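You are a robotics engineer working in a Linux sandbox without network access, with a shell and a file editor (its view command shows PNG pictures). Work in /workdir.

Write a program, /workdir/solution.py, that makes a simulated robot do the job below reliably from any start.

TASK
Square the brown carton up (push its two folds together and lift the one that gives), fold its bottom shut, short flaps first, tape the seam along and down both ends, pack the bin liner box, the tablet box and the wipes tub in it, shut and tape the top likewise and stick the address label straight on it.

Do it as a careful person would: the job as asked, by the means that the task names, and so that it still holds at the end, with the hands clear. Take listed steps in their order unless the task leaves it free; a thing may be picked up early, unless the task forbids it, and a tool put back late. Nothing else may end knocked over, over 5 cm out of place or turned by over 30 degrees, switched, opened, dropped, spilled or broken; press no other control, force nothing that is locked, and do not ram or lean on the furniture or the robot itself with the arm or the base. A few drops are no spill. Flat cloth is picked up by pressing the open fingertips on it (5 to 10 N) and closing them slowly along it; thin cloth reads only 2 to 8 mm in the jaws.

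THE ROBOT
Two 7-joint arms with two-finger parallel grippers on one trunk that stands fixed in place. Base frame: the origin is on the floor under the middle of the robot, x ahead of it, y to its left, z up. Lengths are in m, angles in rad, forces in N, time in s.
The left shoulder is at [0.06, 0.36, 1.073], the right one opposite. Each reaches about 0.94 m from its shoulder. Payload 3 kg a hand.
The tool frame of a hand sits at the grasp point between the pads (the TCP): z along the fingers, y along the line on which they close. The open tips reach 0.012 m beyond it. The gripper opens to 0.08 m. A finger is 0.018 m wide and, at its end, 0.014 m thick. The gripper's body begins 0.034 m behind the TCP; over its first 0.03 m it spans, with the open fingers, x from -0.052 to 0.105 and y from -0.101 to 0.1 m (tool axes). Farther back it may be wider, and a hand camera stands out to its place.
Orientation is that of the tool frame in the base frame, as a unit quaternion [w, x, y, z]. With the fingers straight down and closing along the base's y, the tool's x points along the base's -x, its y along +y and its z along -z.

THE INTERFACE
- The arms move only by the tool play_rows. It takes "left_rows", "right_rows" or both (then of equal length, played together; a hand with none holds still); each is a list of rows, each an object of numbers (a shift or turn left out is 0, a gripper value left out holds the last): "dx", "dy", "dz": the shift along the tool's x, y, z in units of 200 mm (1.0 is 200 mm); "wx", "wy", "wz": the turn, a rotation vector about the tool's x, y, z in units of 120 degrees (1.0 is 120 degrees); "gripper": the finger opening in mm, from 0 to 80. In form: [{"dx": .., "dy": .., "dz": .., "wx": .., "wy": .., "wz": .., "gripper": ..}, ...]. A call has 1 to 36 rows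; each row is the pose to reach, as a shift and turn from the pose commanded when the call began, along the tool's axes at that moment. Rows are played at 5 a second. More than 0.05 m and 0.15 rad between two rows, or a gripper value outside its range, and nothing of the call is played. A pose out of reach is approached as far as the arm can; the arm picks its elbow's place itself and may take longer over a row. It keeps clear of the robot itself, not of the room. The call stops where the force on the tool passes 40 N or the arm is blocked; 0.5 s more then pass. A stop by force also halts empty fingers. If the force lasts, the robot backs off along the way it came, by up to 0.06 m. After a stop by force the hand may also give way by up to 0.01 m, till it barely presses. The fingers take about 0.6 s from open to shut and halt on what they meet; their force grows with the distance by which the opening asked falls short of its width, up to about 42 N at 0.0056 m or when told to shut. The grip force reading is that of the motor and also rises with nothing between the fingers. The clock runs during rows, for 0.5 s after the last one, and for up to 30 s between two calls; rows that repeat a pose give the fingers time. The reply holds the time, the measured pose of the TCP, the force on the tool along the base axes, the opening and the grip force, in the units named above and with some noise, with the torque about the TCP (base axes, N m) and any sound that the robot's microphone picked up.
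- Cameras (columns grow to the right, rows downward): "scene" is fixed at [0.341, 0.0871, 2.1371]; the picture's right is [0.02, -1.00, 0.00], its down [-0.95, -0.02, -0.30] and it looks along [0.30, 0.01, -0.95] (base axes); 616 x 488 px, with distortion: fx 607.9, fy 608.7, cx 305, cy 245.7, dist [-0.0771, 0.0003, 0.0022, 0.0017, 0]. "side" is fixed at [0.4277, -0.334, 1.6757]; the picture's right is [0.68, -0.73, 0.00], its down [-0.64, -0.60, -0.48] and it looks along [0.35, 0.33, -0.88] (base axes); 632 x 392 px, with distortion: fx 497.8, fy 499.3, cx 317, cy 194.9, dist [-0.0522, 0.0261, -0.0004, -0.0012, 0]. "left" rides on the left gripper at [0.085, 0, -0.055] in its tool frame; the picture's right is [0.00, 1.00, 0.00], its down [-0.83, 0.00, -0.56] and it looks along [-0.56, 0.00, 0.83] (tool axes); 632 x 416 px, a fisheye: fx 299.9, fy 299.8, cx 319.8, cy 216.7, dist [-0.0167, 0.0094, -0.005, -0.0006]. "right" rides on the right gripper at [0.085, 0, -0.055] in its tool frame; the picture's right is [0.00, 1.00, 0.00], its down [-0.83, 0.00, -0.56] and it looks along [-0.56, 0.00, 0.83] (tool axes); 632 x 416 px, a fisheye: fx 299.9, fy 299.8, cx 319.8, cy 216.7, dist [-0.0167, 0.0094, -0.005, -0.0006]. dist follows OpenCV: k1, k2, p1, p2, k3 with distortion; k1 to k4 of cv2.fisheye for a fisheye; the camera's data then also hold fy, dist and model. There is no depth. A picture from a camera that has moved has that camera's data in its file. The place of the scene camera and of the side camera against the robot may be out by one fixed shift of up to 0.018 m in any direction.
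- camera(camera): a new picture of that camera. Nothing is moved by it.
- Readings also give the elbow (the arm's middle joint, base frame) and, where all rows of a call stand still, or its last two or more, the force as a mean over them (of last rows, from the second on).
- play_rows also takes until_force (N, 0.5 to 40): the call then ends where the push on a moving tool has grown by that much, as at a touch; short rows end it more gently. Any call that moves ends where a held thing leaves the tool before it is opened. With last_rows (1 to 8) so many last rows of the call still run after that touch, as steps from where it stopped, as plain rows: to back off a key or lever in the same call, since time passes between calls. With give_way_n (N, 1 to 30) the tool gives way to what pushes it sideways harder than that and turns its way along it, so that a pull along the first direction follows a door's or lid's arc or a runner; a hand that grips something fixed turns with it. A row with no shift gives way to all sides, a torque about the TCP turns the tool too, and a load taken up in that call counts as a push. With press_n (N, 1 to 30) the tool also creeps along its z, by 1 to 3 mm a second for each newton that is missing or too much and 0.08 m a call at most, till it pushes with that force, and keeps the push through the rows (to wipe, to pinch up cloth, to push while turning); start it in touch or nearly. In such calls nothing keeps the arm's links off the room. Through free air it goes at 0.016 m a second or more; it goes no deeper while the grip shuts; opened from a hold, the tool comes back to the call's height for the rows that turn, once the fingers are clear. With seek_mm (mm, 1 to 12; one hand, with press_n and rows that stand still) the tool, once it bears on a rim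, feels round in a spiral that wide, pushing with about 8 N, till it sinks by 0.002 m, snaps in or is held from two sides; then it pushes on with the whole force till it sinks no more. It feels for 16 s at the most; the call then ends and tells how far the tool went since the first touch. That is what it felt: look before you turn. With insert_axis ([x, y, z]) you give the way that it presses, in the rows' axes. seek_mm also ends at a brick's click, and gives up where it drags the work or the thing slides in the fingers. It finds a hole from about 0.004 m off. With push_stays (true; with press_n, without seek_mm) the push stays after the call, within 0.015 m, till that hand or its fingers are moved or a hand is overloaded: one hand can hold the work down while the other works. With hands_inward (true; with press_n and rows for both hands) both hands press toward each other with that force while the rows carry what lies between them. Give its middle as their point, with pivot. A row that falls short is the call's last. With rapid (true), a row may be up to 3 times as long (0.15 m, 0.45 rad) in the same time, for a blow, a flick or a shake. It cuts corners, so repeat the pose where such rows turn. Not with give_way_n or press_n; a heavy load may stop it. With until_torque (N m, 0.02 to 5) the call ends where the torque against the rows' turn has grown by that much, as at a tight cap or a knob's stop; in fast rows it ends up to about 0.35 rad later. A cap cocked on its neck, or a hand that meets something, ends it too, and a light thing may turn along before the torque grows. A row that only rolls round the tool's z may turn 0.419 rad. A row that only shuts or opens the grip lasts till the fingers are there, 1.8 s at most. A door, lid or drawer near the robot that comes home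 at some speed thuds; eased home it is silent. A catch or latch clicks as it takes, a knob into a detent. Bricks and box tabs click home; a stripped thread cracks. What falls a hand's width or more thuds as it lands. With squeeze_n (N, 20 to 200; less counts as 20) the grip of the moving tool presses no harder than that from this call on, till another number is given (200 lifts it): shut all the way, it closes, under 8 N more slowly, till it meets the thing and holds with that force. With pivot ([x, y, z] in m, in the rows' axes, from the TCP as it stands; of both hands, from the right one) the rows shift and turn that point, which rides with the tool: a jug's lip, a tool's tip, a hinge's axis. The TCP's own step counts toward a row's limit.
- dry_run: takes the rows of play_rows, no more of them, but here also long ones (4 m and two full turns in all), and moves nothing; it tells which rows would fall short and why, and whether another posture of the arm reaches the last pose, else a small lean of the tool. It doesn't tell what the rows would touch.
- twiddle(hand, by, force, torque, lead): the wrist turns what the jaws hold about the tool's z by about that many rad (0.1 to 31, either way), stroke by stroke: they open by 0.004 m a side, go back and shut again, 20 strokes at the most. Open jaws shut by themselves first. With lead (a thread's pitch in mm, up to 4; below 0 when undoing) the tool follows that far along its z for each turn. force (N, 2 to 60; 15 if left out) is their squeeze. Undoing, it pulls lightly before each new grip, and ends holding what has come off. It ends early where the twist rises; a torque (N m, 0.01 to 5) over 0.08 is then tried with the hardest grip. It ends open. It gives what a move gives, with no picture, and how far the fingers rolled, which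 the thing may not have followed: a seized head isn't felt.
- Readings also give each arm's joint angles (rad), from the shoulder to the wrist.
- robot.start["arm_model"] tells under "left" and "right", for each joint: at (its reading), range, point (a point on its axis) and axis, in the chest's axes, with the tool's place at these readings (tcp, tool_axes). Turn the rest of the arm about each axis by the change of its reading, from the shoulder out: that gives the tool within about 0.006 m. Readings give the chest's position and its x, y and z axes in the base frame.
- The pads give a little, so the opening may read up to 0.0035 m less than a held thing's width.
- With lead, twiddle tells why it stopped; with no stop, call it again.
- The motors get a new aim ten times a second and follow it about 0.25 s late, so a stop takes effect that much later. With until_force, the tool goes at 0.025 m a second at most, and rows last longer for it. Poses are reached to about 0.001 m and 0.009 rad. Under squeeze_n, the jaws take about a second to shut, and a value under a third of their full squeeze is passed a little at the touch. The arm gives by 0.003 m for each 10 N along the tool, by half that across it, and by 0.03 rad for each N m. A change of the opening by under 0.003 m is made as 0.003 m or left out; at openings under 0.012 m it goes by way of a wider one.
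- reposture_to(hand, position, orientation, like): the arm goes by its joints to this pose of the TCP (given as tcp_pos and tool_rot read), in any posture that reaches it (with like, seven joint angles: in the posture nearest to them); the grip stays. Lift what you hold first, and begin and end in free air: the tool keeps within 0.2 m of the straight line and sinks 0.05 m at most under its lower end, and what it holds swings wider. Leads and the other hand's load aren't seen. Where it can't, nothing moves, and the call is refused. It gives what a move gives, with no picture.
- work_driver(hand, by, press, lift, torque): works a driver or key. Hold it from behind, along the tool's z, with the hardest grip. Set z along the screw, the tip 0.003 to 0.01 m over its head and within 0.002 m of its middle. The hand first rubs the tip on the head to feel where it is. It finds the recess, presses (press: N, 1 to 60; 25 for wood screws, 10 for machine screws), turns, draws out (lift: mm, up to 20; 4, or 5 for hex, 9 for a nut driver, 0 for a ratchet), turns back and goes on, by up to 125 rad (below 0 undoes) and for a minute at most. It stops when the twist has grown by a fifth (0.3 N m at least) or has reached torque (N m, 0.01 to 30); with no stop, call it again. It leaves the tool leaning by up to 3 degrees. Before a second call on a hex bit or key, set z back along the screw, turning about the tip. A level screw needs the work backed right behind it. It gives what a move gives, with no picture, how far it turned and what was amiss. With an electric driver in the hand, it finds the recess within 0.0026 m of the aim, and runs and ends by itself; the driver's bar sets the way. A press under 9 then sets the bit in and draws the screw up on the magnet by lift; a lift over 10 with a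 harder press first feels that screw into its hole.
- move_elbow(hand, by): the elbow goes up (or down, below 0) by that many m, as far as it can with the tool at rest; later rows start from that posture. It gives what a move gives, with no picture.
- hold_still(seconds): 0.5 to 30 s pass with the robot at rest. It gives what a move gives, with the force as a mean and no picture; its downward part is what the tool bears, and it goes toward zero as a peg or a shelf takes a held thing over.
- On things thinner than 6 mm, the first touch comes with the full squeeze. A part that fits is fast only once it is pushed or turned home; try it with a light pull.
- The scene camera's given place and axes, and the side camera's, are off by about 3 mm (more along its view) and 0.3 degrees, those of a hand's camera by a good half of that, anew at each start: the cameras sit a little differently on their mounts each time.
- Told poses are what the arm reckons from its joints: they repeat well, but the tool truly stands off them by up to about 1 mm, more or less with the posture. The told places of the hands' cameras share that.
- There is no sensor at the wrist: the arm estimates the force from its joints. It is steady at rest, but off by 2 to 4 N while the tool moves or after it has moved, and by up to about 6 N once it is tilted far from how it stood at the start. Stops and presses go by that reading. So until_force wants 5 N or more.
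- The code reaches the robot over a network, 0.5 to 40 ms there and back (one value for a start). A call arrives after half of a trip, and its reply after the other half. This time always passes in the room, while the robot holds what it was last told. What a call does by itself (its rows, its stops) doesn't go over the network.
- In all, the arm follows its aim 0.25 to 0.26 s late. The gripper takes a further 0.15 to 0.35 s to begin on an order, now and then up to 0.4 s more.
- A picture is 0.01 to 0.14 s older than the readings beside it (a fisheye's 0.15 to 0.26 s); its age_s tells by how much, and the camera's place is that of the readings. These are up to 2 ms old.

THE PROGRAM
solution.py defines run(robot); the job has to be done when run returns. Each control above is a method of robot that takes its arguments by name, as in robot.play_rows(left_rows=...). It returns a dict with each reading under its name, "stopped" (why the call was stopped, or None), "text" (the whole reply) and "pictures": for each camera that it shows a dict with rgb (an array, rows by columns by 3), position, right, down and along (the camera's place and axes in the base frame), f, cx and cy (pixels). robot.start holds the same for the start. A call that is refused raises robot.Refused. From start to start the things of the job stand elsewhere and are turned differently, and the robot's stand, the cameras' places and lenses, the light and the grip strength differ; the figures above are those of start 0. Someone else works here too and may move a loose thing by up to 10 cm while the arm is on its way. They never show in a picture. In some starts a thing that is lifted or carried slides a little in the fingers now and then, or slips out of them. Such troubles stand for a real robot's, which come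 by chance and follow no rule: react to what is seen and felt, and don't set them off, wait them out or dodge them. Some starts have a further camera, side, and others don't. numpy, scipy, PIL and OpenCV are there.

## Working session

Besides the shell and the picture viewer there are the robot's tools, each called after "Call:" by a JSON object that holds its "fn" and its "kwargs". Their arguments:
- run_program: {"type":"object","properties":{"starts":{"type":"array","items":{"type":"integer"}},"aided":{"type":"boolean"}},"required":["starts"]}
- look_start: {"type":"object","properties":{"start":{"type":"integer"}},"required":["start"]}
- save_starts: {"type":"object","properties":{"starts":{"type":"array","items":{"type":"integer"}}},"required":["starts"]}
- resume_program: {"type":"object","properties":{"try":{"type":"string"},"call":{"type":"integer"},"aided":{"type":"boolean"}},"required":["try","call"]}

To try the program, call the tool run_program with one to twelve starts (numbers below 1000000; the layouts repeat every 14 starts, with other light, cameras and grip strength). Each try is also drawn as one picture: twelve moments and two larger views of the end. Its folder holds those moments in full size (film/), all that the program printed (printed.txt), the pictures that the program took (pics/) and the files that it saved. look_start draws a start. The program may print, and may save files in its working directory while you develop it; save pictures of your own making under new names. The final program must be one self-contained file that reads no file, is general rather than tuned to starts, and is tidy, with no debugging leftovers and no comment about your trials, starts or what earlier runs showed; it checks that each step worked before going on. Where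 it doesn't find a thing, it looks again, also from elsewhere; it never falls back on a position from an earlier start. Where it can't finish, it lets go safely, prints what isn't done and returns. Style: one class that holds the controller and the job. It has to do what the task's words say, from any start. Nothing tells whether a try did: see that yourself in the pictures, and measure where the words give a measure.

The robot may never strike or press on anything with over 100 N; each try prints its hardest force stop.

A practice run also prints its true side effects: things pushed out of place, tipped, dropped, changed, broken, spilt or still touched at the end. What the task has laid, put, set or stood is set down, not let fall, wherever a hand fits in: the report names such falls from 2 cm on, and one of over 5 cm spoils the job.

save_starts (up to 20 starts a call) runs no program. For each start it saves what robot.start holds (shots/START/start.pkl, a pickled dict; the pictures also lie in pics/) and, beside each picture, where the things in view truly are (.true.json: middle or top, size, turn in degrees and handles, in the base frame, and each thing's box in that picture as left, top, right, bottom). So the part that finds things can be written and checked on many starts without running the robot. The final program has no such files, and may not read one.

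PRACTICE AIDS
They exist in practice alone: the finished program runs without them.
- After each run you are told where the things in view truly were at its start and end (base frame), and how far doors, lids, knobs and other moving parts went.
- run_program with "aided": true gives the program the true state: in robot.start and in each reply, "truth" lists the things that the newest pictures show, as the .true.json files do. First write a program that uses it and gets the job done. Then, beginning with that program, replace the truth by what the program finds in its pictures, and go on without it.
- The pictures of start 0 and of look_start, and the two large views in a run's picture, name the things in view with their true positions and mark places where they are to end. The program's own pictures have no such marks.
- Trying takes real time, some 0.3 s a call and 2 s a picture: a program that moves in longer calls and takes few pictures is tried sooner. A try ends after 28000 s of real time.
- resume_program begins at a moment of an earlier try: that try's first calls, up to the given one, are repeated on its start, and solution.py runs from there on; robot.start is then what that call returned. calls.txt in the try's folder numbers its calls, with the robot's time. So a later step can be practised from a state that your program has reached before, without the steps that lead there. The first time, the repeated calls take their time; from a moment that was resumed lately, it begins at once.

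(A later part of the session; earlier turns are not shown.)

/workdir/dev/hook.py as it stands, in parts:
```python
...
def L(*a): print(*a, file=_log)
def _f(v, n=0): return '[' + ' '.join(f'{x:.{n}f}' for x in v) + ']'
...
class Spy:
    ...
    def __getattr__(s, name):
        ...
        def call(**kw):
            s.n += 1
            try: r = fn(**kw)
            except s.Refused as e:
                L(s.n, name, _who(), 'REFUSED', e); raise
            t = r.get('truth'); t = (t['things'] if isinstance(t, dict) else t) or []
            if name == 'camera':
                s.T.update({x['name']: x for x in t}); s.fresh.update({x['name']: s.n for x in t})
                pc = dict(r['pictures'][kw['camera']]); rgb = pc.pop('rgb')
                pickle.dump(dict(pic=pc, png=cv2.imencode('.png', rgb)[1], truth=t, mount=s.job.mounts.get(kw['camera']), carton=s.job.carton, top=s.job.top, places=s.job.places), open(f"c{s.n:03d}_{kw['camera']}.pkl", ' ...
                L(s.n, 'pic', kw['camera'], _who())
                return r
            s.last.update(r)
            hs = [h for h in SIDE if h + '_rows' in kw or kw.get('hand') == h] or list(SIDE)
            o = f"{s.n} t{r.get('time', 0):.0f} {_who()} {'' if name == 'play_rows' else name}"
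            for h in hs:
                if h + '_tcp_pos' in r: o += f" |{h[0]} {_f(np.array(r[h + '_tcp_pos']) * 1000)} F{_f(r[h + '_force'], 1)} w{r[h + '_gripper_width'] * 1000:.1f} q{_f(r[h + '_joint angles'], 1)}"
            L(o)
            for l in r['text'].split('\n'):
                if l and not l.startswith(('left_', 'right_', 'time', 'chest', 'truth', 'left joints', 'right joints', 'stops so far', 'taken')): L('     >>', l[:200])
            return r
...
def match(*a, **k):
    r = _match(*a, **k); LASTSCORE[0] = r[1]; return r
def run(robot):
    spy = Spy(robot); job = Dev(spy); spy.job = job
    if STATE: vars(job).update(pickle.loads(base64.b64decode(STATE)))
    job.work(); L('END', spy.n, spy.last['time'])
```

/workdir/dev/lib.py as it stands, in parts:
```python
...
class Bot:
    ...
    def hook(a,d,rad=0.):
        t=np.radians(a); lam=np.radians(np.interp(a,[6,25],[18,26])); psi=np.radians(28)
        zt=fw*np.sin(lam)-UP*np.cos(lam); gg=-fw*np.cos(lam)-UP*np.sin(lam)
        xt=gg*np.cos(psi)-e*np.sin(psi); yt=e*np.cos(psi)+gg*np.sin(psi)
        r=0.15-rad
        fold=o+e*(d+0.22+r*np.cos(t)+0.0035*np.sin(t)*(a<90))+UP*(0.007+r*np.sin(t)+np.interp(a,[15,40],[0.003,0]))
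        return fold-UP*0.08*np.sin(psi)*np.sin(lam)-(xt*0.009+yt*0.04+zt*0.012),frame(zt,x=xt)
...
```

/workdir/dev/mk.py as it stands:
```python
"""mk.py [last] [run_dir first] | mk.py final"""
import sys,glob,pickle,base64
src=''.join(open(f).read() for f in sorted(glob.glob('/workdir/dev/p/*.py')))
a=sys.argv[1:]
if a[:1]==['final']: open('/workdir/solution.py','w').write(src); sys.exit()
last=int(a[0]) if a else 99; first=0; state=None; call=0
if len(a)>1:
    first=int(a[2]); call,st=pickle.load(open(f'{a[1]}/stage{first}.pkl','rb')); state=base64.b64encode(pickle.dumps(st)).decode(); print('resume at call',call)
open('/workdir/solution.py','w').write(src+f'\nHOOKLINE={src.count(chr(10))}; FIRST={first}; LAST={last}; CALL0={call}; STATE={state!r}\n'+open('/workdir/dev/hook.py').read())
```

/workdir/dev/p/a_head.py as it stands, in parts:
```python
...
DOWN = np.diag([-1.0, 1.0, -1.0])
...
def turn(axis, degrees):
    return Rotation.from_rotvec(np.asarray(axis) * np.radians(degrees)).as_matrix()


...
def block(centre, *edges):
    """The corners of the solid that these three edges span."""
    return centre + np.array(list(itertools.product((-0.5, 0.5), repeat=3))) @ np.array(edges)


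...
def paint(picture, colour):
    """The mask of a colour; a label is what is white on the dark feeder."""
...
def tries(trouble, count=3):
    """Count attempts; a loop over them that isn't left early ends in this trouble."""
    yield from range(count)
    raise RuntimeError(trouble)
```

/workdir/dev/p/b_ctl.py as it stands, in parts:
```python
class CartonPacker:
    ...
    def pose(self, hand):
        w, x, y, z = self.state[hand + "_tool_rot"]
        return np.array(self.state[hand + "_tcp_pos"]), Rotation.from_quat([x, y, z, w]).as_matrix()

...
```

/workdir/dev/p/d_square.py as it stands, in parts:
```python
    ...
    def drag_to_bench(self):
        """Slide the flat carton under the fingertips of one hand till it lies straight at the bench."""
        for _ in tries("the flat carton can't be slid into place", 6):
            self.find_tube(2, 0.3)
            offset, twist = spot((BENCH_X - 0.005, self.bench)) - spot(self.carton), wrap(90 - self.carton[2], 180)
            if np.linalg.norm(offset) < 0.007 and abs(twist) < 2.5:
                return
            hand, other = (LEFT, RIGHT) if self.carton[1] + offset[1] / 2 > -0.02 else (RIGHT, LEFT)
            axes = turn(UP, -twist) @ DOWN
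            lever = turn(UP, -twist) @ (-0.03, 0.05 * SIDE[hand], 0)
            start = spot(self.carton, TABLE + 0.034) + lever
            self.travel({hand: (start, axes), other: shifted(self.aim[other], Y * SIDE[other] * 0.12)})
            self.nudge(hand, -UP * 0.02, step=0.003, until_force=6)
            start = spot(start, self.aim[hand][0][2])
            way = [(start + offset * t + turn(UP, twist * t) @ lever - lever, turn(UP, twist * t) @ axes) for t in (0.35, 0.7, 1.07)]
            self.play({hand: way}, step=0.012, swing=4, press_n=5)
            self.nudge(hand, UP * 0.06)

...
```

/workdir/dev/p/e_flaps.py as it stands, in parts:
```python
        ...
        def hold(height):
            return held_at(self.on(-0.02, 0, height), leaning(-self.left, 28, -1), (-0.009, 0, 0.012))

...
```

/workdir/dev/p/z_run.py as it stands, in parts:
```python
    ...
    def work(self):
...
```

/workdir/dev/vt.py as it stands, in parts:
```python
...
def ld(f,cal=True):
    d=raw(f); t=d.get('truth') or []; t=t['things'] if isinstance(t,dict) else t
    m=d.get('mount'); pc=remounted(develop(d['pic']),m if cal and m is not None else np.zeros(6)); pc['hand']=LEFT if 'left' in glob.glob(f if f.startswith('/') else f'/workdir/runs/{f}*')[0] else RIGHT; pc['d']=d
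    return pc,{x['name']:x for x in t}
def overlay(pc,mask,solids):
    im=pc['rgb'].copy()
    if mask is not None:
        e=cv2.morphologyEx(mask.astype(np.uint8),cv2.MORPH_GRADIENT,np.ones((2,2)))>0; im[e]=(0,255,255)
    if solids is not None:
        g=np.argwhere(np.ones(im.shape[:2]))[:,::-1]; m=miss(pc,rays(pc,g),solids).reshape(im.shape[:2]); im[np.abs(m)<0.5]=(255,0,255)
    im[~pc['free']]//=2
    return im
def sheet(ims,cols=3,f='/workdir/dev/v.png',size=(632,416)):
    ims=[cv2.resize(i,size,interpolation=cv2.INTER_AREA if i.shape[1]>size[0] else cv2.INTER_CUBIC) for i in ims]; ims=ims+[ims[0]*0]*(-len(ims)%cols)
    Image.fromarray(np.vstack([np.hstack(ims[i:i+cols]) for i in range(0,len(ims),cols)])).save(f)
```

```bash
cd /workdir; for s in 28 30; do echo "#### $s"; awk '/=== stage 7/{p=1} p' runs/046_start$s/log.txt | sed 's/ q\[[^]]*\]//g' | cut -c1-190; done
```

```text
#### 28
=== stage 7 taping the bottom after call 92
93 t269 travel:468<tape:986  |l [591 -56 999] F[-1.0 0.3 1.2] w35.5 |r [695 -411 980] F[0.8 0.6 -0.3] w79.6
94 t271 tape:987  |l [592 -57 941] F[0.0 0.0 10.6] w34.6
95 t273 travel:468<take_gun:951  |r [695 -411 920] F[0.0 0.3 0.5] w79.6
96 pic right take_gun:951<tape:988
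   SPOT tape gun True [ 0.6599 -0.4195 10.2352] sc 0.98 err [-0.1 0.5] 0.2 z0.779 tilt 0
97 t275 take_gun:955<tape:988  |r [694 -414 825] F[0.3 1.0 -0.6] w54.7
98 t277 take_gun:956<tape:988  |r [694 -414 780] F[-0.9 -0.2 0.0] w54.7
99 t279 jaws:450<take_gun:957  |r [695 -414 779] F[-1.1 -0.3 0.2] w22.0
100 pic right take_gun:958<tape:988
101 t280 take_gun:959<tape:988  |r [694 -413 810] F[0.0 1.6 -3.9] w22.0
102 t282 take_gun:960<tape:988  |r [694 -412 1030] F[-0.7 0.4 -5.2] w22.0
103 t290 tape:990  |r [845 -63 1171] F[1.7 -0.4 -5.0] w21.9
104 t292 tape:990  |r [844 -62 1070] F[3.8 -0.5 -1.6] w21.9
105 pic right tape:992
106 t294 run_roller:979<tape:993  |r [821 -62 1072] F[2.3 0.4 -4.2] w21.9
107 t297 run_roller:979<tape:994  |r [807 -61 1145] F[3.0 -0.9 -3.3] w21.9
108 t300 run_roller:979<tape:996  |r [769 -60 1139] F[3.9 -0.8 -2.5] w21.9
109 t300 tape:998  |l [591 -56 967] F[-0.2 0.3 1.9] w35.7
110 t305 tape:999  |l [651 -3 954] F[-1.3 0.4 0.9] w0.0
111 t306 tape:1000  |l [651 -4 945] F[-5.6 1.1 18.9] w0.0
112 t311 run_roller:979<tape:1001  |r [617 -57 1140] F[14.1 0.2 -2.0] w33.6
113 t314 run_roller:979<tape:1002  |r [425 -52 1080] F[3.0 0.1 -2.2] w23.4
114 t317 run_roller:979<tape:1004  |r [407 -51 1016] F[2.5 0.8 -2.7] w23.4
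115 t320 run_roller:979<tape:1005  |r [442 -53 1044] F[2.3 0.1 -4.0] w23.4
116 t321 run_roller:979<tape:1006  |r [396 -52 1044] F[2.9 0.6 -4.4] w23.4
117 t322 tape:1007  |l [651 26 997] F[-1.0 -0.3 0.1] w0.0
118 t330 put_gun_back:966<tape:1008  |r [695 -413 866] F[-2.5 1.7 0.7] w22.0
119 t331 put_gun_back:966<tape:1008  |r [695 -413 799] F[-1.2 0.0 -2.3] w22.0
120 pic right put_gun_back:968<tape:1008
121 t333 put_gun_back:969<tape:1008  |r [695 -413 780] F[0.3 0.0 3.3] w22.0
     >> stopped in row 7 (right hand): the force on the tool changed by as much as was asked; the commanded pose now lies on the row's line, as far along as the tool got
122 t334 jaws:450<put_gun_back:970  |r [695 -413 780] F[1.1 -0.1 3.0] w54.9
123 t336 put_gun_back:971<tape:1008  |r [694 -413 879] F[-0.7 -0.6 1.0] w54.9
124 t340 travel:468<find_carton:493  |l [670 112 1086] F[-0.9 1.0 1.1] w79.6 |r [667 -228 1087] F[-1.5 -0.4 1.4] w80.0
125 pic left find_carton:493<find_standing:506
126 pic right find_carton:493<find_standing:506
   FIT ('[777.4 -202.3]', '[21.0 -0.9 90.0 13.4 90.0 90.0]') sc 0.75
   TRUE front [0.803, -0.275, 0.876] yaw 21.0 tilt 90 inside [0.776, -0.203, 0.921] bB=51.3 fB=51.3 lB=87.0 rB=87.0 fT=1.3 bW=90.1 lW=89.9 rW=89.9
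Traceback (most recent call last):
  File "solution.py", line 1151, in go
    try: fn()
         ~~^^
  File "solution.py", line 1057, in <lambda>
    ("taping the bottom", lambda: self.tape(0.055)),
                                  ~~~~~~~~~^^^^^^^
  File "solution.py", line 1011, in tape
    raise RuntimeError("the tape doesn't hold the flaps")
RuntimeError: the tape doesn't hold the flaps

END 126 340.0
#### 30
=== stage 7 taping the bottom after call 100
101 t285 travel:468<tape:986  |l [588 -78 998] F[1.6 0.6 -0.6] w36.5 |r [736 -485 980] F[-0.1 1.1 0.1] w80.0
102 t287 tape:987  |l [589 -78 941] F[1.7 1.7 12.5] w35.7
103 t289 travel:468<take_gun:951  |r [737 -485 920] F[1.2 -1.3 0.5] w80.0
104 pic right take_gun:951<tape:988
   SPOT tape gun True [  0.7017  -0.4776 -12.1521] sc 0.99 err [-2.3 0.4] -0.2 z0.779 tilt 0
105 t291 take_gun:955<tape:988  |r [736 -485 825] F[-0.2 -0.5 1.2] w55.0
106 t294 take_gun:956<tape:988  |r [735 -486 780] F[1.2 -0.2 0.7] w55.0
107 t295 jaws:450<take_gun:957  |r [736 -484 780] F[1.8 -1.4 0.3] w22.0
108 pic right take_gun:958<tape:988
109 t297 take_gun:959<tape:988  |r [736 -484 809] F[0.2 -1.0 -4.0] w22.0
110 t299 take_gun:960<tape:988  |r [736 -486 1029] F[0.6 -1.3 -3.7] w22.0
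111 t307 tape:990  |r [840 -92 1106] F[1.1 -4.0 -4.4] w22.0
112 t308 tape:990  |r [841 -92 1072] F[1.0 -2.9 -4.2] w22.0
113 pic right tape:992
114 t310 run_roller:979<tape:993  |r [818 -91 1072] F[5.6 -3.8 -3.3] w22.0
115 t313 run_roller:979<tape:994  |r [804 -90 1144] F[0.3 -3.6 -3.8] w22.0
     >> heard: rip, rip
116 t316 run_roller:979<tape:996  |r [765 -87 1143] F[1.1 -4.5 4.0] w22.0
     >> heard: rip, rip
117 t317 tape:998  |l [588 -77 966] F[1.8 0.6 0.3] w36.5
118 t321 tape:999  |l [649 -26 953] F[-0.6 1.4 -1.0] w0.0
119 t323 tape:1000  |l [649 -27 944] F[-3.2 0.5 11.7] w0.0
120 t327 run_roller:979<tape:1001  |r [610 -78 1143] F[1.8 -3.2 5.3] w22.0
     >> heard: rip, rip, rip
121 t330 run_roller:979<tape:1002  |r [422 -68 1081] F[1.3 -3.6 3.1] w22.0
     >> heard: rip
122 t334 run_roller:979<tape:1004  |r [401 -66 1015] F[-3.7 -3.5 -2.2] w22.0
     >> heard: rip
123 t336 run_roller:979<tape:1005  |r [437 -69 1044] F[-4.0 -3.0 -4.2] w22.0
     >> heard: snap
124 t338 run_roller:979<tape:1006  |r [391 -66 1045] F[0.9 -4.4 -4.8] w22.0
125 t339 tape:1007  |l [650 2 997] F[-1.0 -0.1 -2.2] w0.0
126 t347 put_gun_back:966<tape:1008  |r [734 -485 801] F[0.8 -0.4 -3.7] w22.0
127 t348 put_gun_back:966<tape:1008  |r [734 -485 801] F[0.9 -0.5 -3.6] w22.0
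128 pic right put_gun_back:968<tape:1008
129 t350 put_gun_back:969<tape:1008  |r [736 -486 780] F[0.8 -0.9 -1.3] w22.0
     >> stopped in row 8 (right hand): the force on the tool changed by as much as was asked; the commanded pose now lies on the row's line, as far along as the tool got
130 t351 jaws:450<put_gun_back:970  |r [736 -485 780] F[1.5 -0.7 1.1] w55.0
131 t352 put_gun_back:971<tape:1008  |r [737 -485 880] F[1.2 0.3 -1.5] w55.0
132 t357 travel:468<find_carton:493  |l [666 88 1087] F[-0.5 0.5 -1.5] w79.5 |r [672 -252 1088] F[2.0 -1.0 -0.2] w80.0
133 pic left find_carton:493<find_standing:506
134 pic right find_carton:493<find_standing:506
   FIT ('[665.9 -78.2]', '[-3.3 -2.0 75.0 73.0 90.0 90.0]') sc 0.84
   TRUE front [0.662, -0.154, 0.876] yaw -3.0 tilt 90 inside [0.665, -0.077, 0.921] bB=90.3 fB=90.3 lB=90.0 rB=90.0 bT=1.2 fT=1.2 bW=92.4 lW=87.6 rW=87.6
Traceback (most recent call last):
  File "solution.py", line 1151, in go
    try: fn()
         ~~^^
  File "solution.py", line 1057, in <lambda>
    ("taping the bottom", lambda: self.tape(0.055)),
                                  ~~~~~~~~~^^^^^^^
  File "solution.py", line 1011, in tape
    raise RuntimeError("the tape doesn't hold the flaps")
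RuntimeError: the tape doesn't hold the flaps

END 134 357.2
```

```bash
cd /workdir; for s in 33 35 41; do echo "#### $s"; awk '/=== stage 7/{p=1} p' runs/046_start$s/log.txt | sed 's/ q\[[^]]*\]//g' | grep -v "^Trace\|File\|try:\|~~\|raise" | awk '/take_gun:960/{p=1} p' | awk '/put_gun_back/{p=1} !p' | cut -c1-150; done; for s in 28 30 33 35 41; do echo "### $s"; grep -B1 -A1 "FIT" runs/046_start$s/log.txt | grep "FIT\|TRUE" | tail -4 | head -2| cut -c1-200; done
```

```text
#### 33
115 t301 take_gun:960<tape:988  |r [711 -455 1030] F[0.6 -1.8 -6.1] w22.0
116 t309 tape:990  |r [813 -120 1173] F[0.2 -2.7 -4.9] w22.0
117 t311 tape:990  |r [845 -59 1071] F[2.7 -1.9 -4.3] w22.0
118 pic right tape:992
119 t313 run_roller:979<tape:993  |r [822 -59 1072] F[5.2 -1.5 -3.6] w22.0
120 t316 run_roller:979<tape:994  |r [808 -58 1145] F[1.7 -1.6 -4.2] w22.0
121 t319 run_roller:979<tape:996  |r [770 -56 1138] F[1.6 -3.0 -6.0] w22.0
122 t319 tape:998  |l [592 -48 966] F[0.6 -2.1 1.7] w35.7
123 t324 tape:999  |l [654 5 954] F[0.9 3.2 4.6] w0.0
124 t325 tape:1000  |l [652 3 944] F[-2.9 1.9 18.9] w0.0
125 t330 run_roller:979<tape:1001  |r [618 -50 1139] F[14.0 0.0 -1.5] w34.2
126 t333 run_roller:979<tape:1002  |r [426 -39 1079] F[1.6 -1.5 -0.5] w22.4
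127 t336 run_roller:979<tape:1004  |r [408 -38 1017] F[0.3 -2.0 4.1] w29.6
128 t339 run_roller:979<tape:1005  |r [442 -39 1047] F[-2.3 0.3 7.7] w31.9
129 t341 run_roller:979<tape:1006  |r [398 -38 1046] F[3.2 -2.9 3.6] w31.9
130 t341 tape:1007  |l [654 32 997] F[-0.2 0.1 0.6] w0.0
#### 35
118 t308 take_gun:960<tape:988  |r [757 -437 1029] F[2.5 -0.2 -4.1] w21.8
119 t316 tape:990  |r [795 -154 1174] F[1.4 -2.8 -5.3] w21.8
120 t318 tape:990  |r [841 -67 1072] F[1.1 -2.2 -3.7] w21.8
121 pic right tape:992
122 t320 run_roller:979<tape:993  |r [818 -66 1071] F[3.6 -2.6 -3.6] w22.2
123 t323 run_roller:979<tape:994  |r [803 -64 1144] F[0.4 -1.4 -1.5] w21.8
     >> heard: rip, rip
124 t326 run_roller:979<tape:996  |r [765 -63 1144] F[3.9 -2.0 8.2] w21.8
     >> heard: rip
125 t326 tape:998  |l [588 -59 966] F[1.0 1.3 -0.1] w36.3
126 t331 tape:999  |l [647 -7 954] F[-1.6 0.0 0.7] w0.0
127 t332 tape:1000  |l [647 -8 944] F[-4.2 -0.6 17.7] w0.0
128 t337 run_roller:979<tape:1001  |r [610 -58 1144] F[1.8 -1.7 6.5] w21.8
     >> heard: rip, rip, rip
129 t340 run_roller:979<tape:1002  |r [421 -53 1080] F[3.3 -1.0 4.4] w21.8
     >> heard: rip
130 t344 run_roller:979<tape:1004  |r [401 -53 1014] F[-3.2 -1.5 -4.6] w22.2
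     >> heard: rip
131 t346 run_roller:979<tape:1005  |r [437 -54 1043] F[-3.1 -1.2 -4.9] w22.2
     >> heard: snap
132 t348 run_roller:979<tape:1006  |r [392 -53 1044] F[2.6 -0.8 -3.3] w22.2
133 t348 tape:1007  |l [648 22 996] F[-0.1 -0.5 0.0] w0.0
#### 41
137 t344 take_gun:960<tape:988  |r [752 -440 1030] F[-0.3 0.0 -5.3] w22.0
138 t352 tape:990  |r [817 -93 1173] F[1.4 0.1 -3.7] w22.0
139 t354 tape:990  |r [832 -63 1072] F[1.6 0.9 -3.6] w22.0
140 pic right tape:992
141 t356 run_roller:979<tape:993  |r [811 -63 1072] F[6.2 0.6 -2.2] w22.0
142 t359 run_roller:979<tape:994  |r [796 -62 1144] F[1.6 0.4 -4.1] w22.0
     >> heard: rip, rip
143 t362 run_roller:979<tape:996  |r [758 -61 1141] F[2.6 -1.0 5.0] w22.0
     >> heard: rip, rip
144 t363 tape:998  |l [580 -58 966] F[-0.8 -0.3 -1.2] w35.7
145 t367 tape:999  |l [640 -5 954] F[0.4 1.2 -2.5] w0.0
146 t369 tape:1000  |l [640 -5 943] F[-2.8 2.3 12.6] w0.0
147 t373 run_roller:979<tape:1001  |r [603 -58 1141] F[3.8 1.1 6.0] w22.0
     >> heard: rip, rip, rip
148 t376 run_roller:979<tape:1002  |r [414 -54 1079] F[3.0 1.2 2.9] w22.0
     >> heard: rip
149 t380 run_roller:979<tape:1004  |r [394 -54 1013] F[-3.5 2.0 -1.4] w22.0
     >> heard: rip
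150 t382 run_roller:979<tape:1005  |r [430 -55 1042] F[-3.2 0.0 -2.9] w22.0
     >> heard: snap
151 t384 run_roller:979<tape:1006  |r [386 -54 1042] F[0.7 0.3 -4.5] w22.0
152 t385 tape:1007  |l [640 25 997] F[0.1 0.7 -1.6] w0.0
### 28
   FIT ('[669.3 -57.6]', '[-1.5 -2.1 52.4 51.7 49.6 35.1]') sc 0.84
   TRUE front [0.666, -0.134, 0.876] yaw -1.0 tilt 90 inside [0.667, -0.057, 0.921] bB=52.9 fB=51.5 lB=88.7 rB=88.7 bT=1.9 bW=92.4 lW=87.6 rW=87.6
### 30
   FIT ('[666.2 -81.6]', '[-3.3 -2.1 52.7 52.2 49.2 33.3]') sc 0.86
   TRUE front [0.662, -0.156, 0.876] yaw -3.0 tilt 90 inside [0.666, -0.079, 0.921] bB=52.9 fB=51.9 lB=88.7 rB=88.7 bT=2.0 bW=92.3 lW=87.7 rW=87.7
### 33
   FIT ('[687.7 -40.4]', '[-6.2 1.7 24.1 27.7 90.0 90.0]') sc 0.61
   TRUE front [0.682, -0.117, 0.876] yaw -7.0 tilt 90 inside [0.691, -0.041, 0.921] bB=50.7 fB=42.4 lB=87.3 rB=86.7 fT=1.3 bW=89.7 lW=90.3 rW=90.3
### 35
   FIT ('[666.0 -56.1]', '[-2.6 -2.0 68.1 -44.2 90.0 90.0]') sc 0.68
   TRUE front [0.663, -0.131, 0.876] yaw -2.0 tilt 90 inside [0.666, -0.055, 0.921] bB=90.3 fB=90.3 lB=90.0 rB=90.0 bT=1.8 bW=92.3 lW=87.7 rW=87.7
### 41
   FIT ('[658.3 -55.3]', '[-1.2 -2.8 69.2 7.4 90.0 90.0]') sc 0.67
   TRUE front [0.655, -0.131, 0.876] yaw -1.0 tilt 90 inside [0.656, -0.055, 0.921] bB=90.3 fB=90.3 lB=90.0 rB=90.0 bT=1.9 bW=92.5 lW=87.5 rW=87.5
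```

```bash
cd /workdir; cat > dev/a.py <<'E'
from vt import *
import re
ims=[]
for s in (28,33,30):
    log=open(f'/workdir/runs/046_start{s}/log.txt').read()
    ns=re.findall(r'^(\d+) pic right (?:take_gun:958|tape:992|put_gun_back)',log,re.M)
    for n in ns:
        pc,T=ld(f'046_start{s}/c{int(n):03d}'); ims.append(pc['rgb'])
sheet(ims,3)
E
cd dev && python3 a.py
```

```text
(no output)
```

View /workdir/dev/v.png

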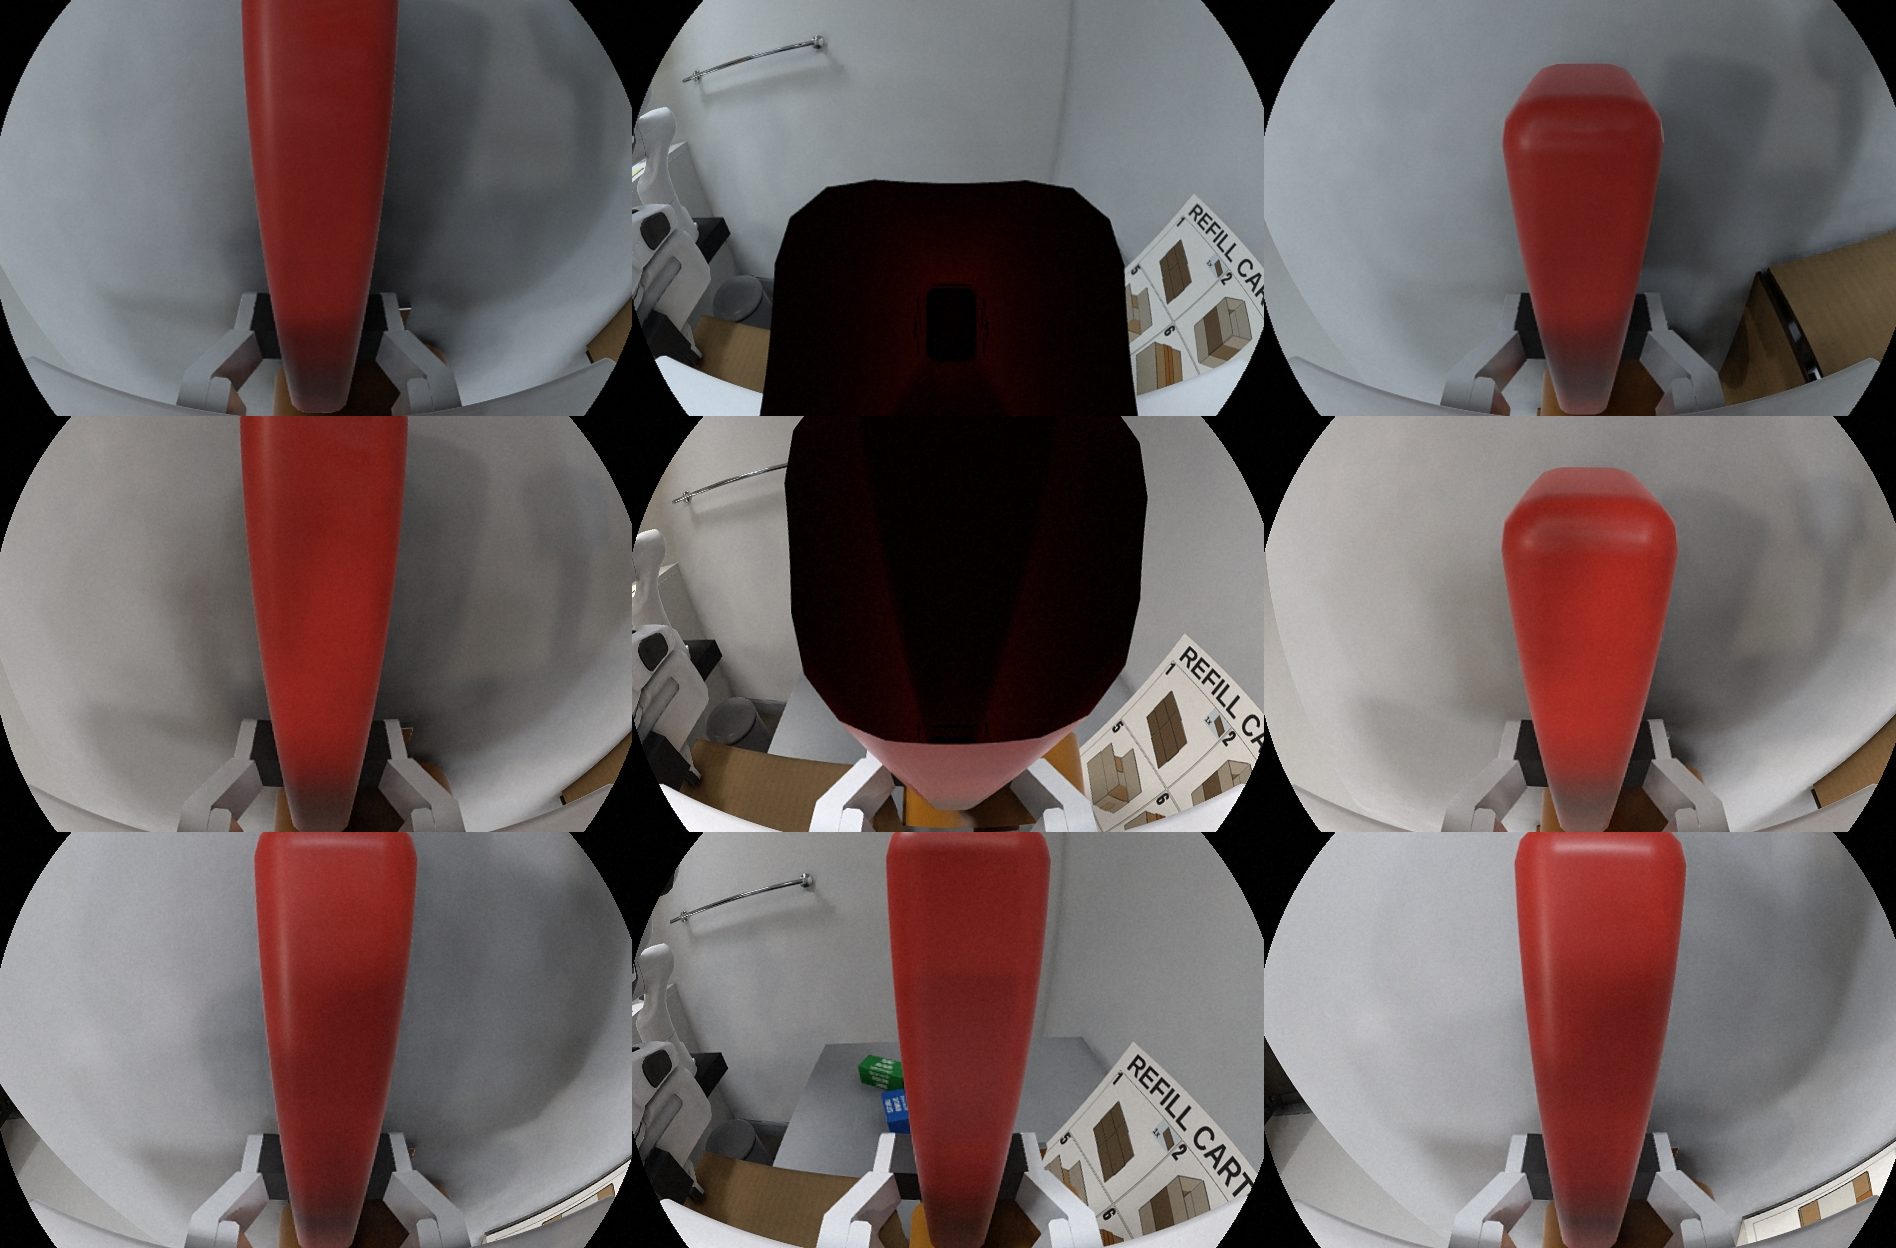

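```bash
cd /workdir; head -5 runs/046_start28/calls.txt | cut -c1-300; grep -n "^10[0-3]" runs/046_start28/calls.txt | cut -c1-400; cat runs/046_start28/printed.txt | head; ls runs/046_start28/film runs/046_start28/pics | head -40; grep -rl "grip_force" runs/*/printed.txt | head; grep -n "gun" dev/lib.py | head -30
```

```text
1 4.1 s play_rows
2 4.1 s camera
3 4.2 s camera
4 9.4 s play_rows
5 9.4 s camera
100:100 278.8 s camera
101:101 280.3 s play_rows
102:102 282.5 s play_rows
103:103 290.2 s play_rows
Given up because the tape doesn't hold the flaps. Not done: taping the bottom; turning the carton upright; opening the long top flaps; packing the goods; folding the short top flaps; folding the long top flaps; taping the top; sticking the label on
runs/046_start28/film:
00_0s.png
01_24s.png
02_42s.png
03_66s.png
04_114s.png
05_127s.png
06_157s.png
07_181s.png
08_227s.png
09_269s.png
10_306s.png
11_340s.png

runs/046_start28/pics:
000_left.json
000_left.png
000_right.json
000_right.png
000_scene.json
000_scene.png
000_side.json
000_side.png
002_left.json
002_left.png
003_right.json
003_right.png
006_left.json
006_left.png
007_right.json
007_right.png
009_left.json
009_left.png
010_right.json
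010_right.png
013_left.json
013_left.png
015_right.json
015_right.png
019_left.json
runs/002_start0/printed.txt
149:def gunpose(roller,s,lean):
154:def getgun(b,hp,yaw):
156:    b.go(R_,hp+[0,0,0.12],R,g=60); b.go(R_,hp+[0,0,0.001],v=0.02); b.jaw(R_,0); b.show('gripgun',[R_]); b.by(R_,[0,0,0.2],v=0.025)
339:def putgun(b,hp,yaw,du=0):
341:    b.move({R_:[([0.55,-0.33,1.15],None),(hp+[0,0,0.28],R),(hp+[0,0,0.02],R)]}); b.by(R_,[0,0,-0.03],until_force=6,v=0.004); b.show('gundown',[R_]); b.jaw(R_,60); b.by(R_,[0,0,0.2])
361:    def G(y,z,le=0): return gunpose(B.p(0,y,z),B.ey,le)
364:    getgun(b,hp,yaw); b.show('lifted',[R_],q=True)
379:    putgun(b,hp,yaw)
```

```bash
cd /workdir; ls runs; grep -h "T\[" runs/031*/printed.txt runs/030*/printed.txt 2>/dev/null | head -30 | cut -c1-220
```

```text
002_start0
003_start0
004_start4
005_start0
006_start0
007_start0
008_start0
009_start0
010_start0
011_start0
012_start0
013_start0
014_start0
015_start0
016_start0
017_start0
018_start0
019_start0
020_start0
021_start0
022_start0
023_start0
024_start0
025_start0
026_start0
027_start0
028_start0
029_start0
030_start0
031_start0
032_start0
033_start0
034_start0
035_start0
036_start0
037_start0
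038_start0
039_start0
040_start0
041_start0
042_start0
043_start0
044_start0
045_start15
045_start16
045_start17
045_start19
046_start28
046_start30
046_start31
046_start33
046_start35
046_start41
near t=240 |l [598 -79 941] e[0.0 0.0 0.0] F[-2.8 -0.9 12.0] w35.7 T[0.14 -0.10 -0.05] q[0.52 0.58 0.20 1.59 -0.13 0.98 0.69] |r [851 -103 1076] e[-0.2 -0.6 -1.9] F[-2.9 0.0 -4.3] w21.9 T[0.12 -0.10 -0.03] q[0.18 1.03 -0
y-0.13 t=241 |l [598 -79 941] e[0.0 0.0 0.0] F[-3.5 -0.6 12.5] w35.7 T[0.14 -0.10 -0.01] q[0.52 0.58 0.20 1.59 -0.13 0.98 0.69] |r [842 -102 1077] e[-0.5 -0.3 -0.7] F[-2.9 -0.9 -3.9] w21.9 T[0.10 -0.10 -0.12] q[0.19 0.98
y-0.126 t=242 |l [598 -79 941] e[0.0 0.0 0.0] F[-3.4 -0.6 12.6] w35.7 T[0.14 -0.10 -0.03] q[0.52 0.58 0.20 1.59 -0.13 0.98 0.69] |r [838 -103 1077] e[-0.5 -0.8 -0.3] F[-3.1 -1.0 -3.9] w21.9 T[0.08 -0.11 -0.15] q[0.20 0.9
y-0.122 t=244 |l [598 -79 941] e[0.0 0.0 0.0] F[-3.6 -0.5 12.7] w35.7 T[0.14 -0.09 -0.02] q[0.52 0.58 0.20 1.59 -0.13 0.98 0.69] |r [835 -103 1077] e[0.3 -0.9 -0.7] F[-0.7 -1.8 -4.2] w21.9 T[0.00 -0.57 -0.14] q[0.20 0.94
y-0.118 t=245 |l [598 -79 941] e[0.0 0.0 0.0] F[-3.7 -0.2 12.7] w35.7 T[0.14 -0.10 -0.01] q[0.52 0.58 0.20 1.59 -0.13 0.98 0.69] |r [832 -103 1077] e[0.8 -1.4 -0.2] F[1.1 -1.1 -4.4] w21.9 T[0.16 -0.99 -0.25] q[0.20 0.92 
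y-0.114 t=246 |l [598 -79 941] e[0.0 0.0 0.0] F[-3.9 -0.2 12.7] w35.7 T[0.13 -0.09 -0.01] q[0.52 0.58 0.20 1.59 -0.13 0.98 0.69] |r [829 -103 1077] e[1.9 -1.5 -0.6] F[3.0 -1.2 -4.6] w21.9 T[0.13 -1.29 -0.28] q[0.21 0.90 
up t=248 |l [598 -79 941] e[0.0 0.0 0.0] F[-3.5 -0.4 12.1] w35.7 T[0.12 -0.10 -0.02] q[0.52 0.58 0.20 1.59 -0.13 0.98 0.69] |r [830 -102 1122] e[0.3 -1.1 -0.6] F[0.6 -1.8 -5.1] w22.0 T[0.12 -1.01 -0.36] q[0.20 0.86 -0.21
top t=251 |l [598 -79 941] e[-0.5 0.0 0.0] F[-5.3 0.1 13.5] w35.7 T[0.17 -0.07 -0.02] q[0.52 0.58 0.20 1.59 -0.13 0.98 0.69] |r [775 -100 1138] e[2.2 -2.0 1.0] F[5.1 -0.2 -2.2] w26.6 T[0.08 -1.86 -0.34] q[0.27 0.63 -0.25
both t=225 |l [598 -80 941] e[-0.5 -1.4 5.4] F[-5.9 0.1 13.5] w35.5 T[0.12 -0.14 0.02] q[0.52 0.58 0.20 1.59 -0.13 0.98 0.69] |r [653 -400 1050] e[-6.9 0.3 -0.3] F[0.1 0.2 -0.7] w59.7 T[-0.08 -0.10 0.02] q[0.47 0.19 -0.5
lifted t=232 |r [687 -412 979] e[-7.3 0.4 -1.0] F[-0.9 -0.6 -4.4] w21.9 T[-0.09 0.36 0.10] q[0.40 0.39 -0.53 1.85 0.23 0.98 -0.41]
beside t=239 |l [598 -80 941] e[0.0 -1.4 5.5] F[-2.8 -0.9 12.1] w35.7 T[0.13 -0.11 -0.01] q[0.52 0.58 0.20 1.59 -0.13 0.98 0.69] |r [848 -94 1070] e[-7.6 1.6 -1.0] F[-2.7 -0.5 -4.9] w21.9 T[0.21 -0.31 -0.13] q[0.21 1.00 
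```

```bash
cd /workdir; cat > dev/a.py <<'E'
from vt import *
ims=[]
for f in ('046_start28/c096','046_start28/c013'):
    pc,T=ld(f); ims.append(pc['rgb']); print(T.get('red tape gun'))
a=ims[0][120:416,150:500]
im=np.array(Image.open('/workdir/runs/046_start28/film/10_306s.png').convert('RGB'))
im2=np.array(Image.open('/workdir/runs/046_start30/film/10_321s.png').convert('RGB')) if glob.glob('/workdir/runs/046_start30/film/10_321s.png') else np.array(Image.open(sorted(glob.glob('/workdir/runs/046_start30/film/10*'))[0]).convert('RGB'))
print(im.shape)
sheet([a,ims[1],im,im2],2,size=(800,600))
E
cd dev && python3 a.py; grep -h grip_force ../runs/002_start0/printed.txt | head -3 | cut -c1-200
```

```text
{'name': 'red tape gun', 'centre': [0.749, -0.386, 0.779], 'size': [0.307, 0.125, 0.058], 'yaw': 10.0, 'tilt': 0, 'foot_top_z': [0.75, 0.808], 'handles': [[0.66, -0.42, 0.779]]}
{'name': 'red tape gun', 'centre': [0.749, -0.386, 0.779], 'size': [0.307, 0.125, 0.058], 'yaw': 10.0, 'tilt': 0, 'foot_top_z': [0.75, 0.808], 'handles': [[0.66, -0.42, 0.779]]}
(400, 640, 3)
left_grip_force: 0.1
right_grip_force: 0.1
```

View /workdir/dev/v.png

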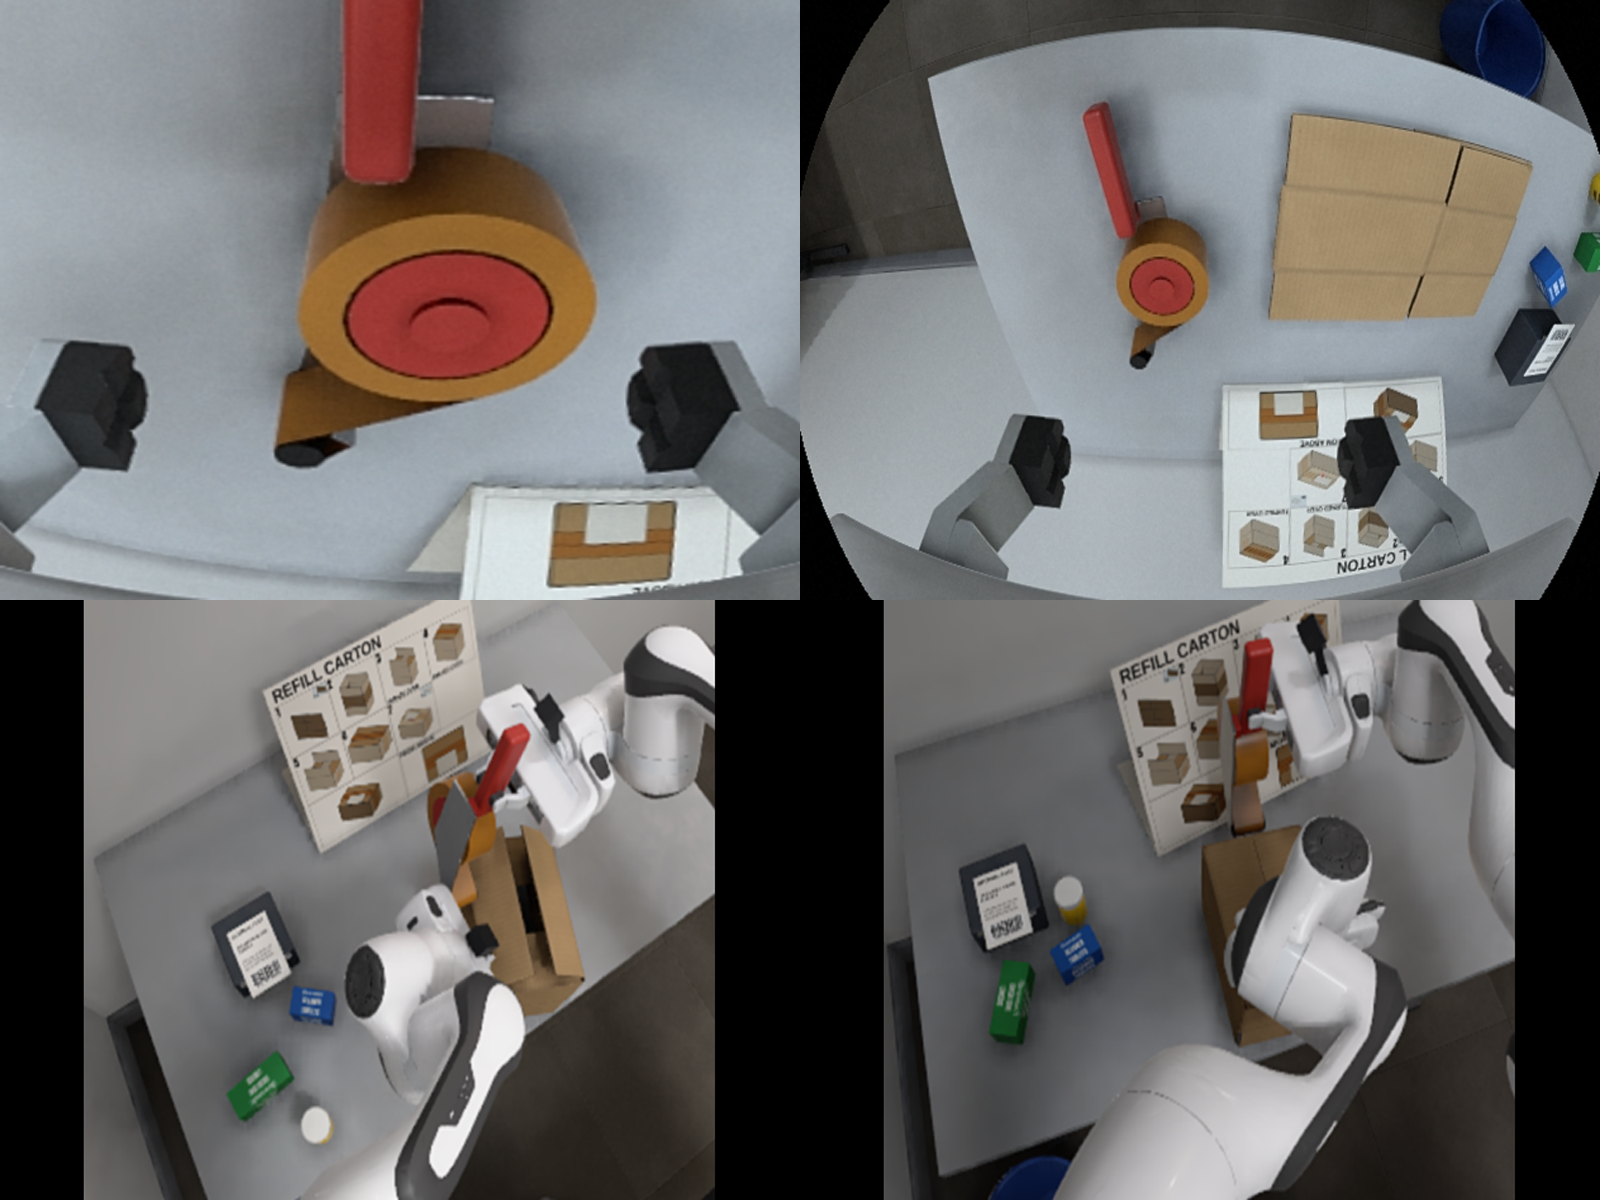

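```bash
cd /workdir; awk '/=== stage 2/{p=1} p' runs/046_start31/log.txt | sed 's/ q\[[^]]*\]//g' | grep "FIT\|drag_to_bench:8[0-9]* " | cut -c1-130 | head -40; for s in 28 30 33 35 41; do echo "## $s"; awk '/=== stage 2/{p=1} /=== stage 3/{p=0} p' runs/046_start$s/log.txt | grep "FIT" ; done
```

```text
   FIT ('[673.6 70.3]', '[73.8 1.4]') sc 0.95
   FIT ('[655.5 -61.4]', '[93.4 1.8]') sc 0.91
   FIT ('[654.7 -59.4]', '[93.0 1.7]') sc 0.90
   FIT ('[655.2 -58.4]', '[92.9 1.7]') sc 0.91
   FIT ('[655.1 -57.5]', '[92.7 1.7]') sc 0.92
   FIT ('[655.4 -57.5]', '[92.6 1.7]') sc 0.90
## 28
   FIT ('[740.8 -50.0]', '[-90.0 2.1]') sc 1.00
   FIT ('[657.8 -59.9]', '[-90.4 2.2]') sc 0.95
   FIT ('[657.7 -47.2]', '[-90.7 91.3]') sc 0.83
## 30
   FIT ('[704.4 -101.2]', '[-60.3 2.0]') sc 0.98
   FIT ('[657.9 -81.1]', '[-82.1 2.1]') sc 0.99
   FIT ('[653.5 -79.2]', '[-88.2 2.2]') sc 0.93
   FIT ('[653.2 -68.0]', '[-89.2 90.1]') sc 0.87
## 33
   FIT ('[702.3 -70.3]', '[-93.6 2.0]') sc 1.00
   FIT ('[653.8 -60.0]', '[-90.5 2.2]') sc 0.92
   FIT ('[654.2 -47.9]', '[-91.3 91.2]') sc 0.81
## 35
   FIT ('[713.3 -43.3]', '[-96.2 2.0]') sc 1.00
   FIT ('[654.6 -59.0]', '[-91.3 2.4]') sc 0.94
   FIT ('[656.3 -47.1]', '[-91.5 91.9]') sc 0.84
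## 41
   FIT ('[720.5 -178.8]', '[-83.5 1.9]') sc 0.94
   FIT ('[650.9 -53.9]', '[-90.7 2.0]') sc 1.00
   FIT ('[654.8 -60.9]', '[-90.0 2.2]') sc 0.96
   FIT ('[654.1 -48.3]', '[-90.4 91.1]') sc 0.93
```

```bash
cd /workdir/dev
python3 - <<'E'
import re
p='/workdir/dev/p/d_square.py'; s=open(p).read()
s=s.replace('''        for _ in tries("the flat carton can't be slid into place", 6):''','''        for attempt in tries("the flat carton can't be slid into place", 6):''')
s=s.replace('''            if np.linalg.norm(offset) < 0.007 and abs(twist) < 2.5:
                return
''','''            if np.linalg.norm(offset) < 0.006 + 0.001 * attempt and abs(twist) < 2 + 0.5 * attempt:
                return
            twist += np.clip(twist, -2, 2) * (np.linalg.norm(offset) < 0.02)
''')
open(p,'w').write(s)
p='/workdir/dev/mk.py'; s=open(p).read()
s=s.replace("last=int(a[0]) if a else 99;","exp=''\nif a and a[0].endswith('.py'): exp='\\n'+open('/workdir/dev/'+a[0]).read(); a=a[1:]\nlast=int(a[0]) if a else 99;")
s=s.replace("open('/workdir/dev/hook.py').read())","open('/workdir/dev/hook.py').read()+exp)")
open(p,'w').write(s)
p='/workdir/dev/hook.py'; s=open(p).read()
s=s.replace("w{r[h + '_gripper_width'] * 1000:.1f} q","w{r[h + '_gripper_width'] * 1000:.1f} g{r[h + '_grip_force']:.0f} T{_f(r[h + '_ft_torque'], 2)} q")
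s=s.replace("    job.work(); L('END'","    job.work()\n    if 'experiment' in globals(): experiment(job)\n    L('END'")
open(p,'w').write(s)
E
cat > a.py <<'E'
from vt import *
import re
def handle_shape(hold, pose):
    axes = pose[1] @ DOWN @ turn(Y, -hold[2])
    middle = pose[0] + axes @ (0.005 - hold[0], 0, -hold[1])
    return [np.vstack([block(middle, *(axes * size).T) for size in ((0.126, 0.022, 0.024), (0.126, 0.016, 0.03), (0.13, 0.016, 0.024))])]
ims=[]
for s in (28,33,30,35,41):
    log=open(f'/workdir/runs/046_start{s}/log.txt').read()
    ns=re.findall(r'^(\d+) pic right (?:take_gun:958|tape:992|put_gun_back)',log,re.M)
    for n in ns:
        pc,T=ld(f'046_start{s}/c{int(n):03d}'); raw0,_=ld(f'046_start{s}/c{int(n):03d}',False)
        # tool pose from nominal camera
        C=np.array([[0,1,0],[-.829,0,-.559],[-.559,0,.829]])
        R=raw0['axes'].T@C; u,_,vt_=np.linalg.svd(R); R=u@vt_; p=raw0['position']-R@(0.085,0,-0.055)
        pc['free']=np.zeros_like(pc['free']); pc['free'][2:-2,150:490]=True
        mask=paint(pc,'red')
        t=time.time(); hold,sc=match([pc],[mask],lambda h,_:handle_shape(h,(p,R)),[(0.035,0.001,0),(0.035,0.001,12)],np.array([0.01,0.002,6]))
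        print(s,n,hold,round(sc,2),round(time.time()-t,2))
        ims.append(overlay(pc,mask,None if hold is None else handle_shape(hold,(p,R))))
sheet(ims[6:15]+ims[:3],3,size=(474,312))
E
python3 a.py
```

```text
28 100 [0.0303 0.0023 0.045 ] 0.87 0.03
28 105 [ 0.0322 -0.023  85.8621] 0.25 0.03
28 120 [ 0.0143  0.0022 -4.9841] 0.72 0.03
33 113 [ 0.0546  0.0024 -2.3736] 0.63 0.03
33 118 [ 0.035  -0.0023  4.025 ] 0.1 0.03
33 133 [ 0.0645  0.0041 -4.1114] 0.47 0.02
30 108 [ 0.0315  0.0046 -4.8989] 0.54 0.03
30 113 [ 0.0309  0.0016 -2.8471] 0.6 0.03
30 128 [ 0.0309  0.0009 -3.3135] 0.51 0.03
35 116 [0.034  0.0077 2.3319] 0.48 0.03
35 121 [0.0334 0.0032 3.7312] 0.49 0.03
35 136 [ 0.0325  0.0069 -1.3282] 0.5 0.03
41 135 [0.034  0.0037 5.8536] 0.47 0.03
41 140 [0.0333 0.006  2.7625] 0.55 0.03
41 155 [0.0313 0.0042 4.2862] 0.45 0.03
```

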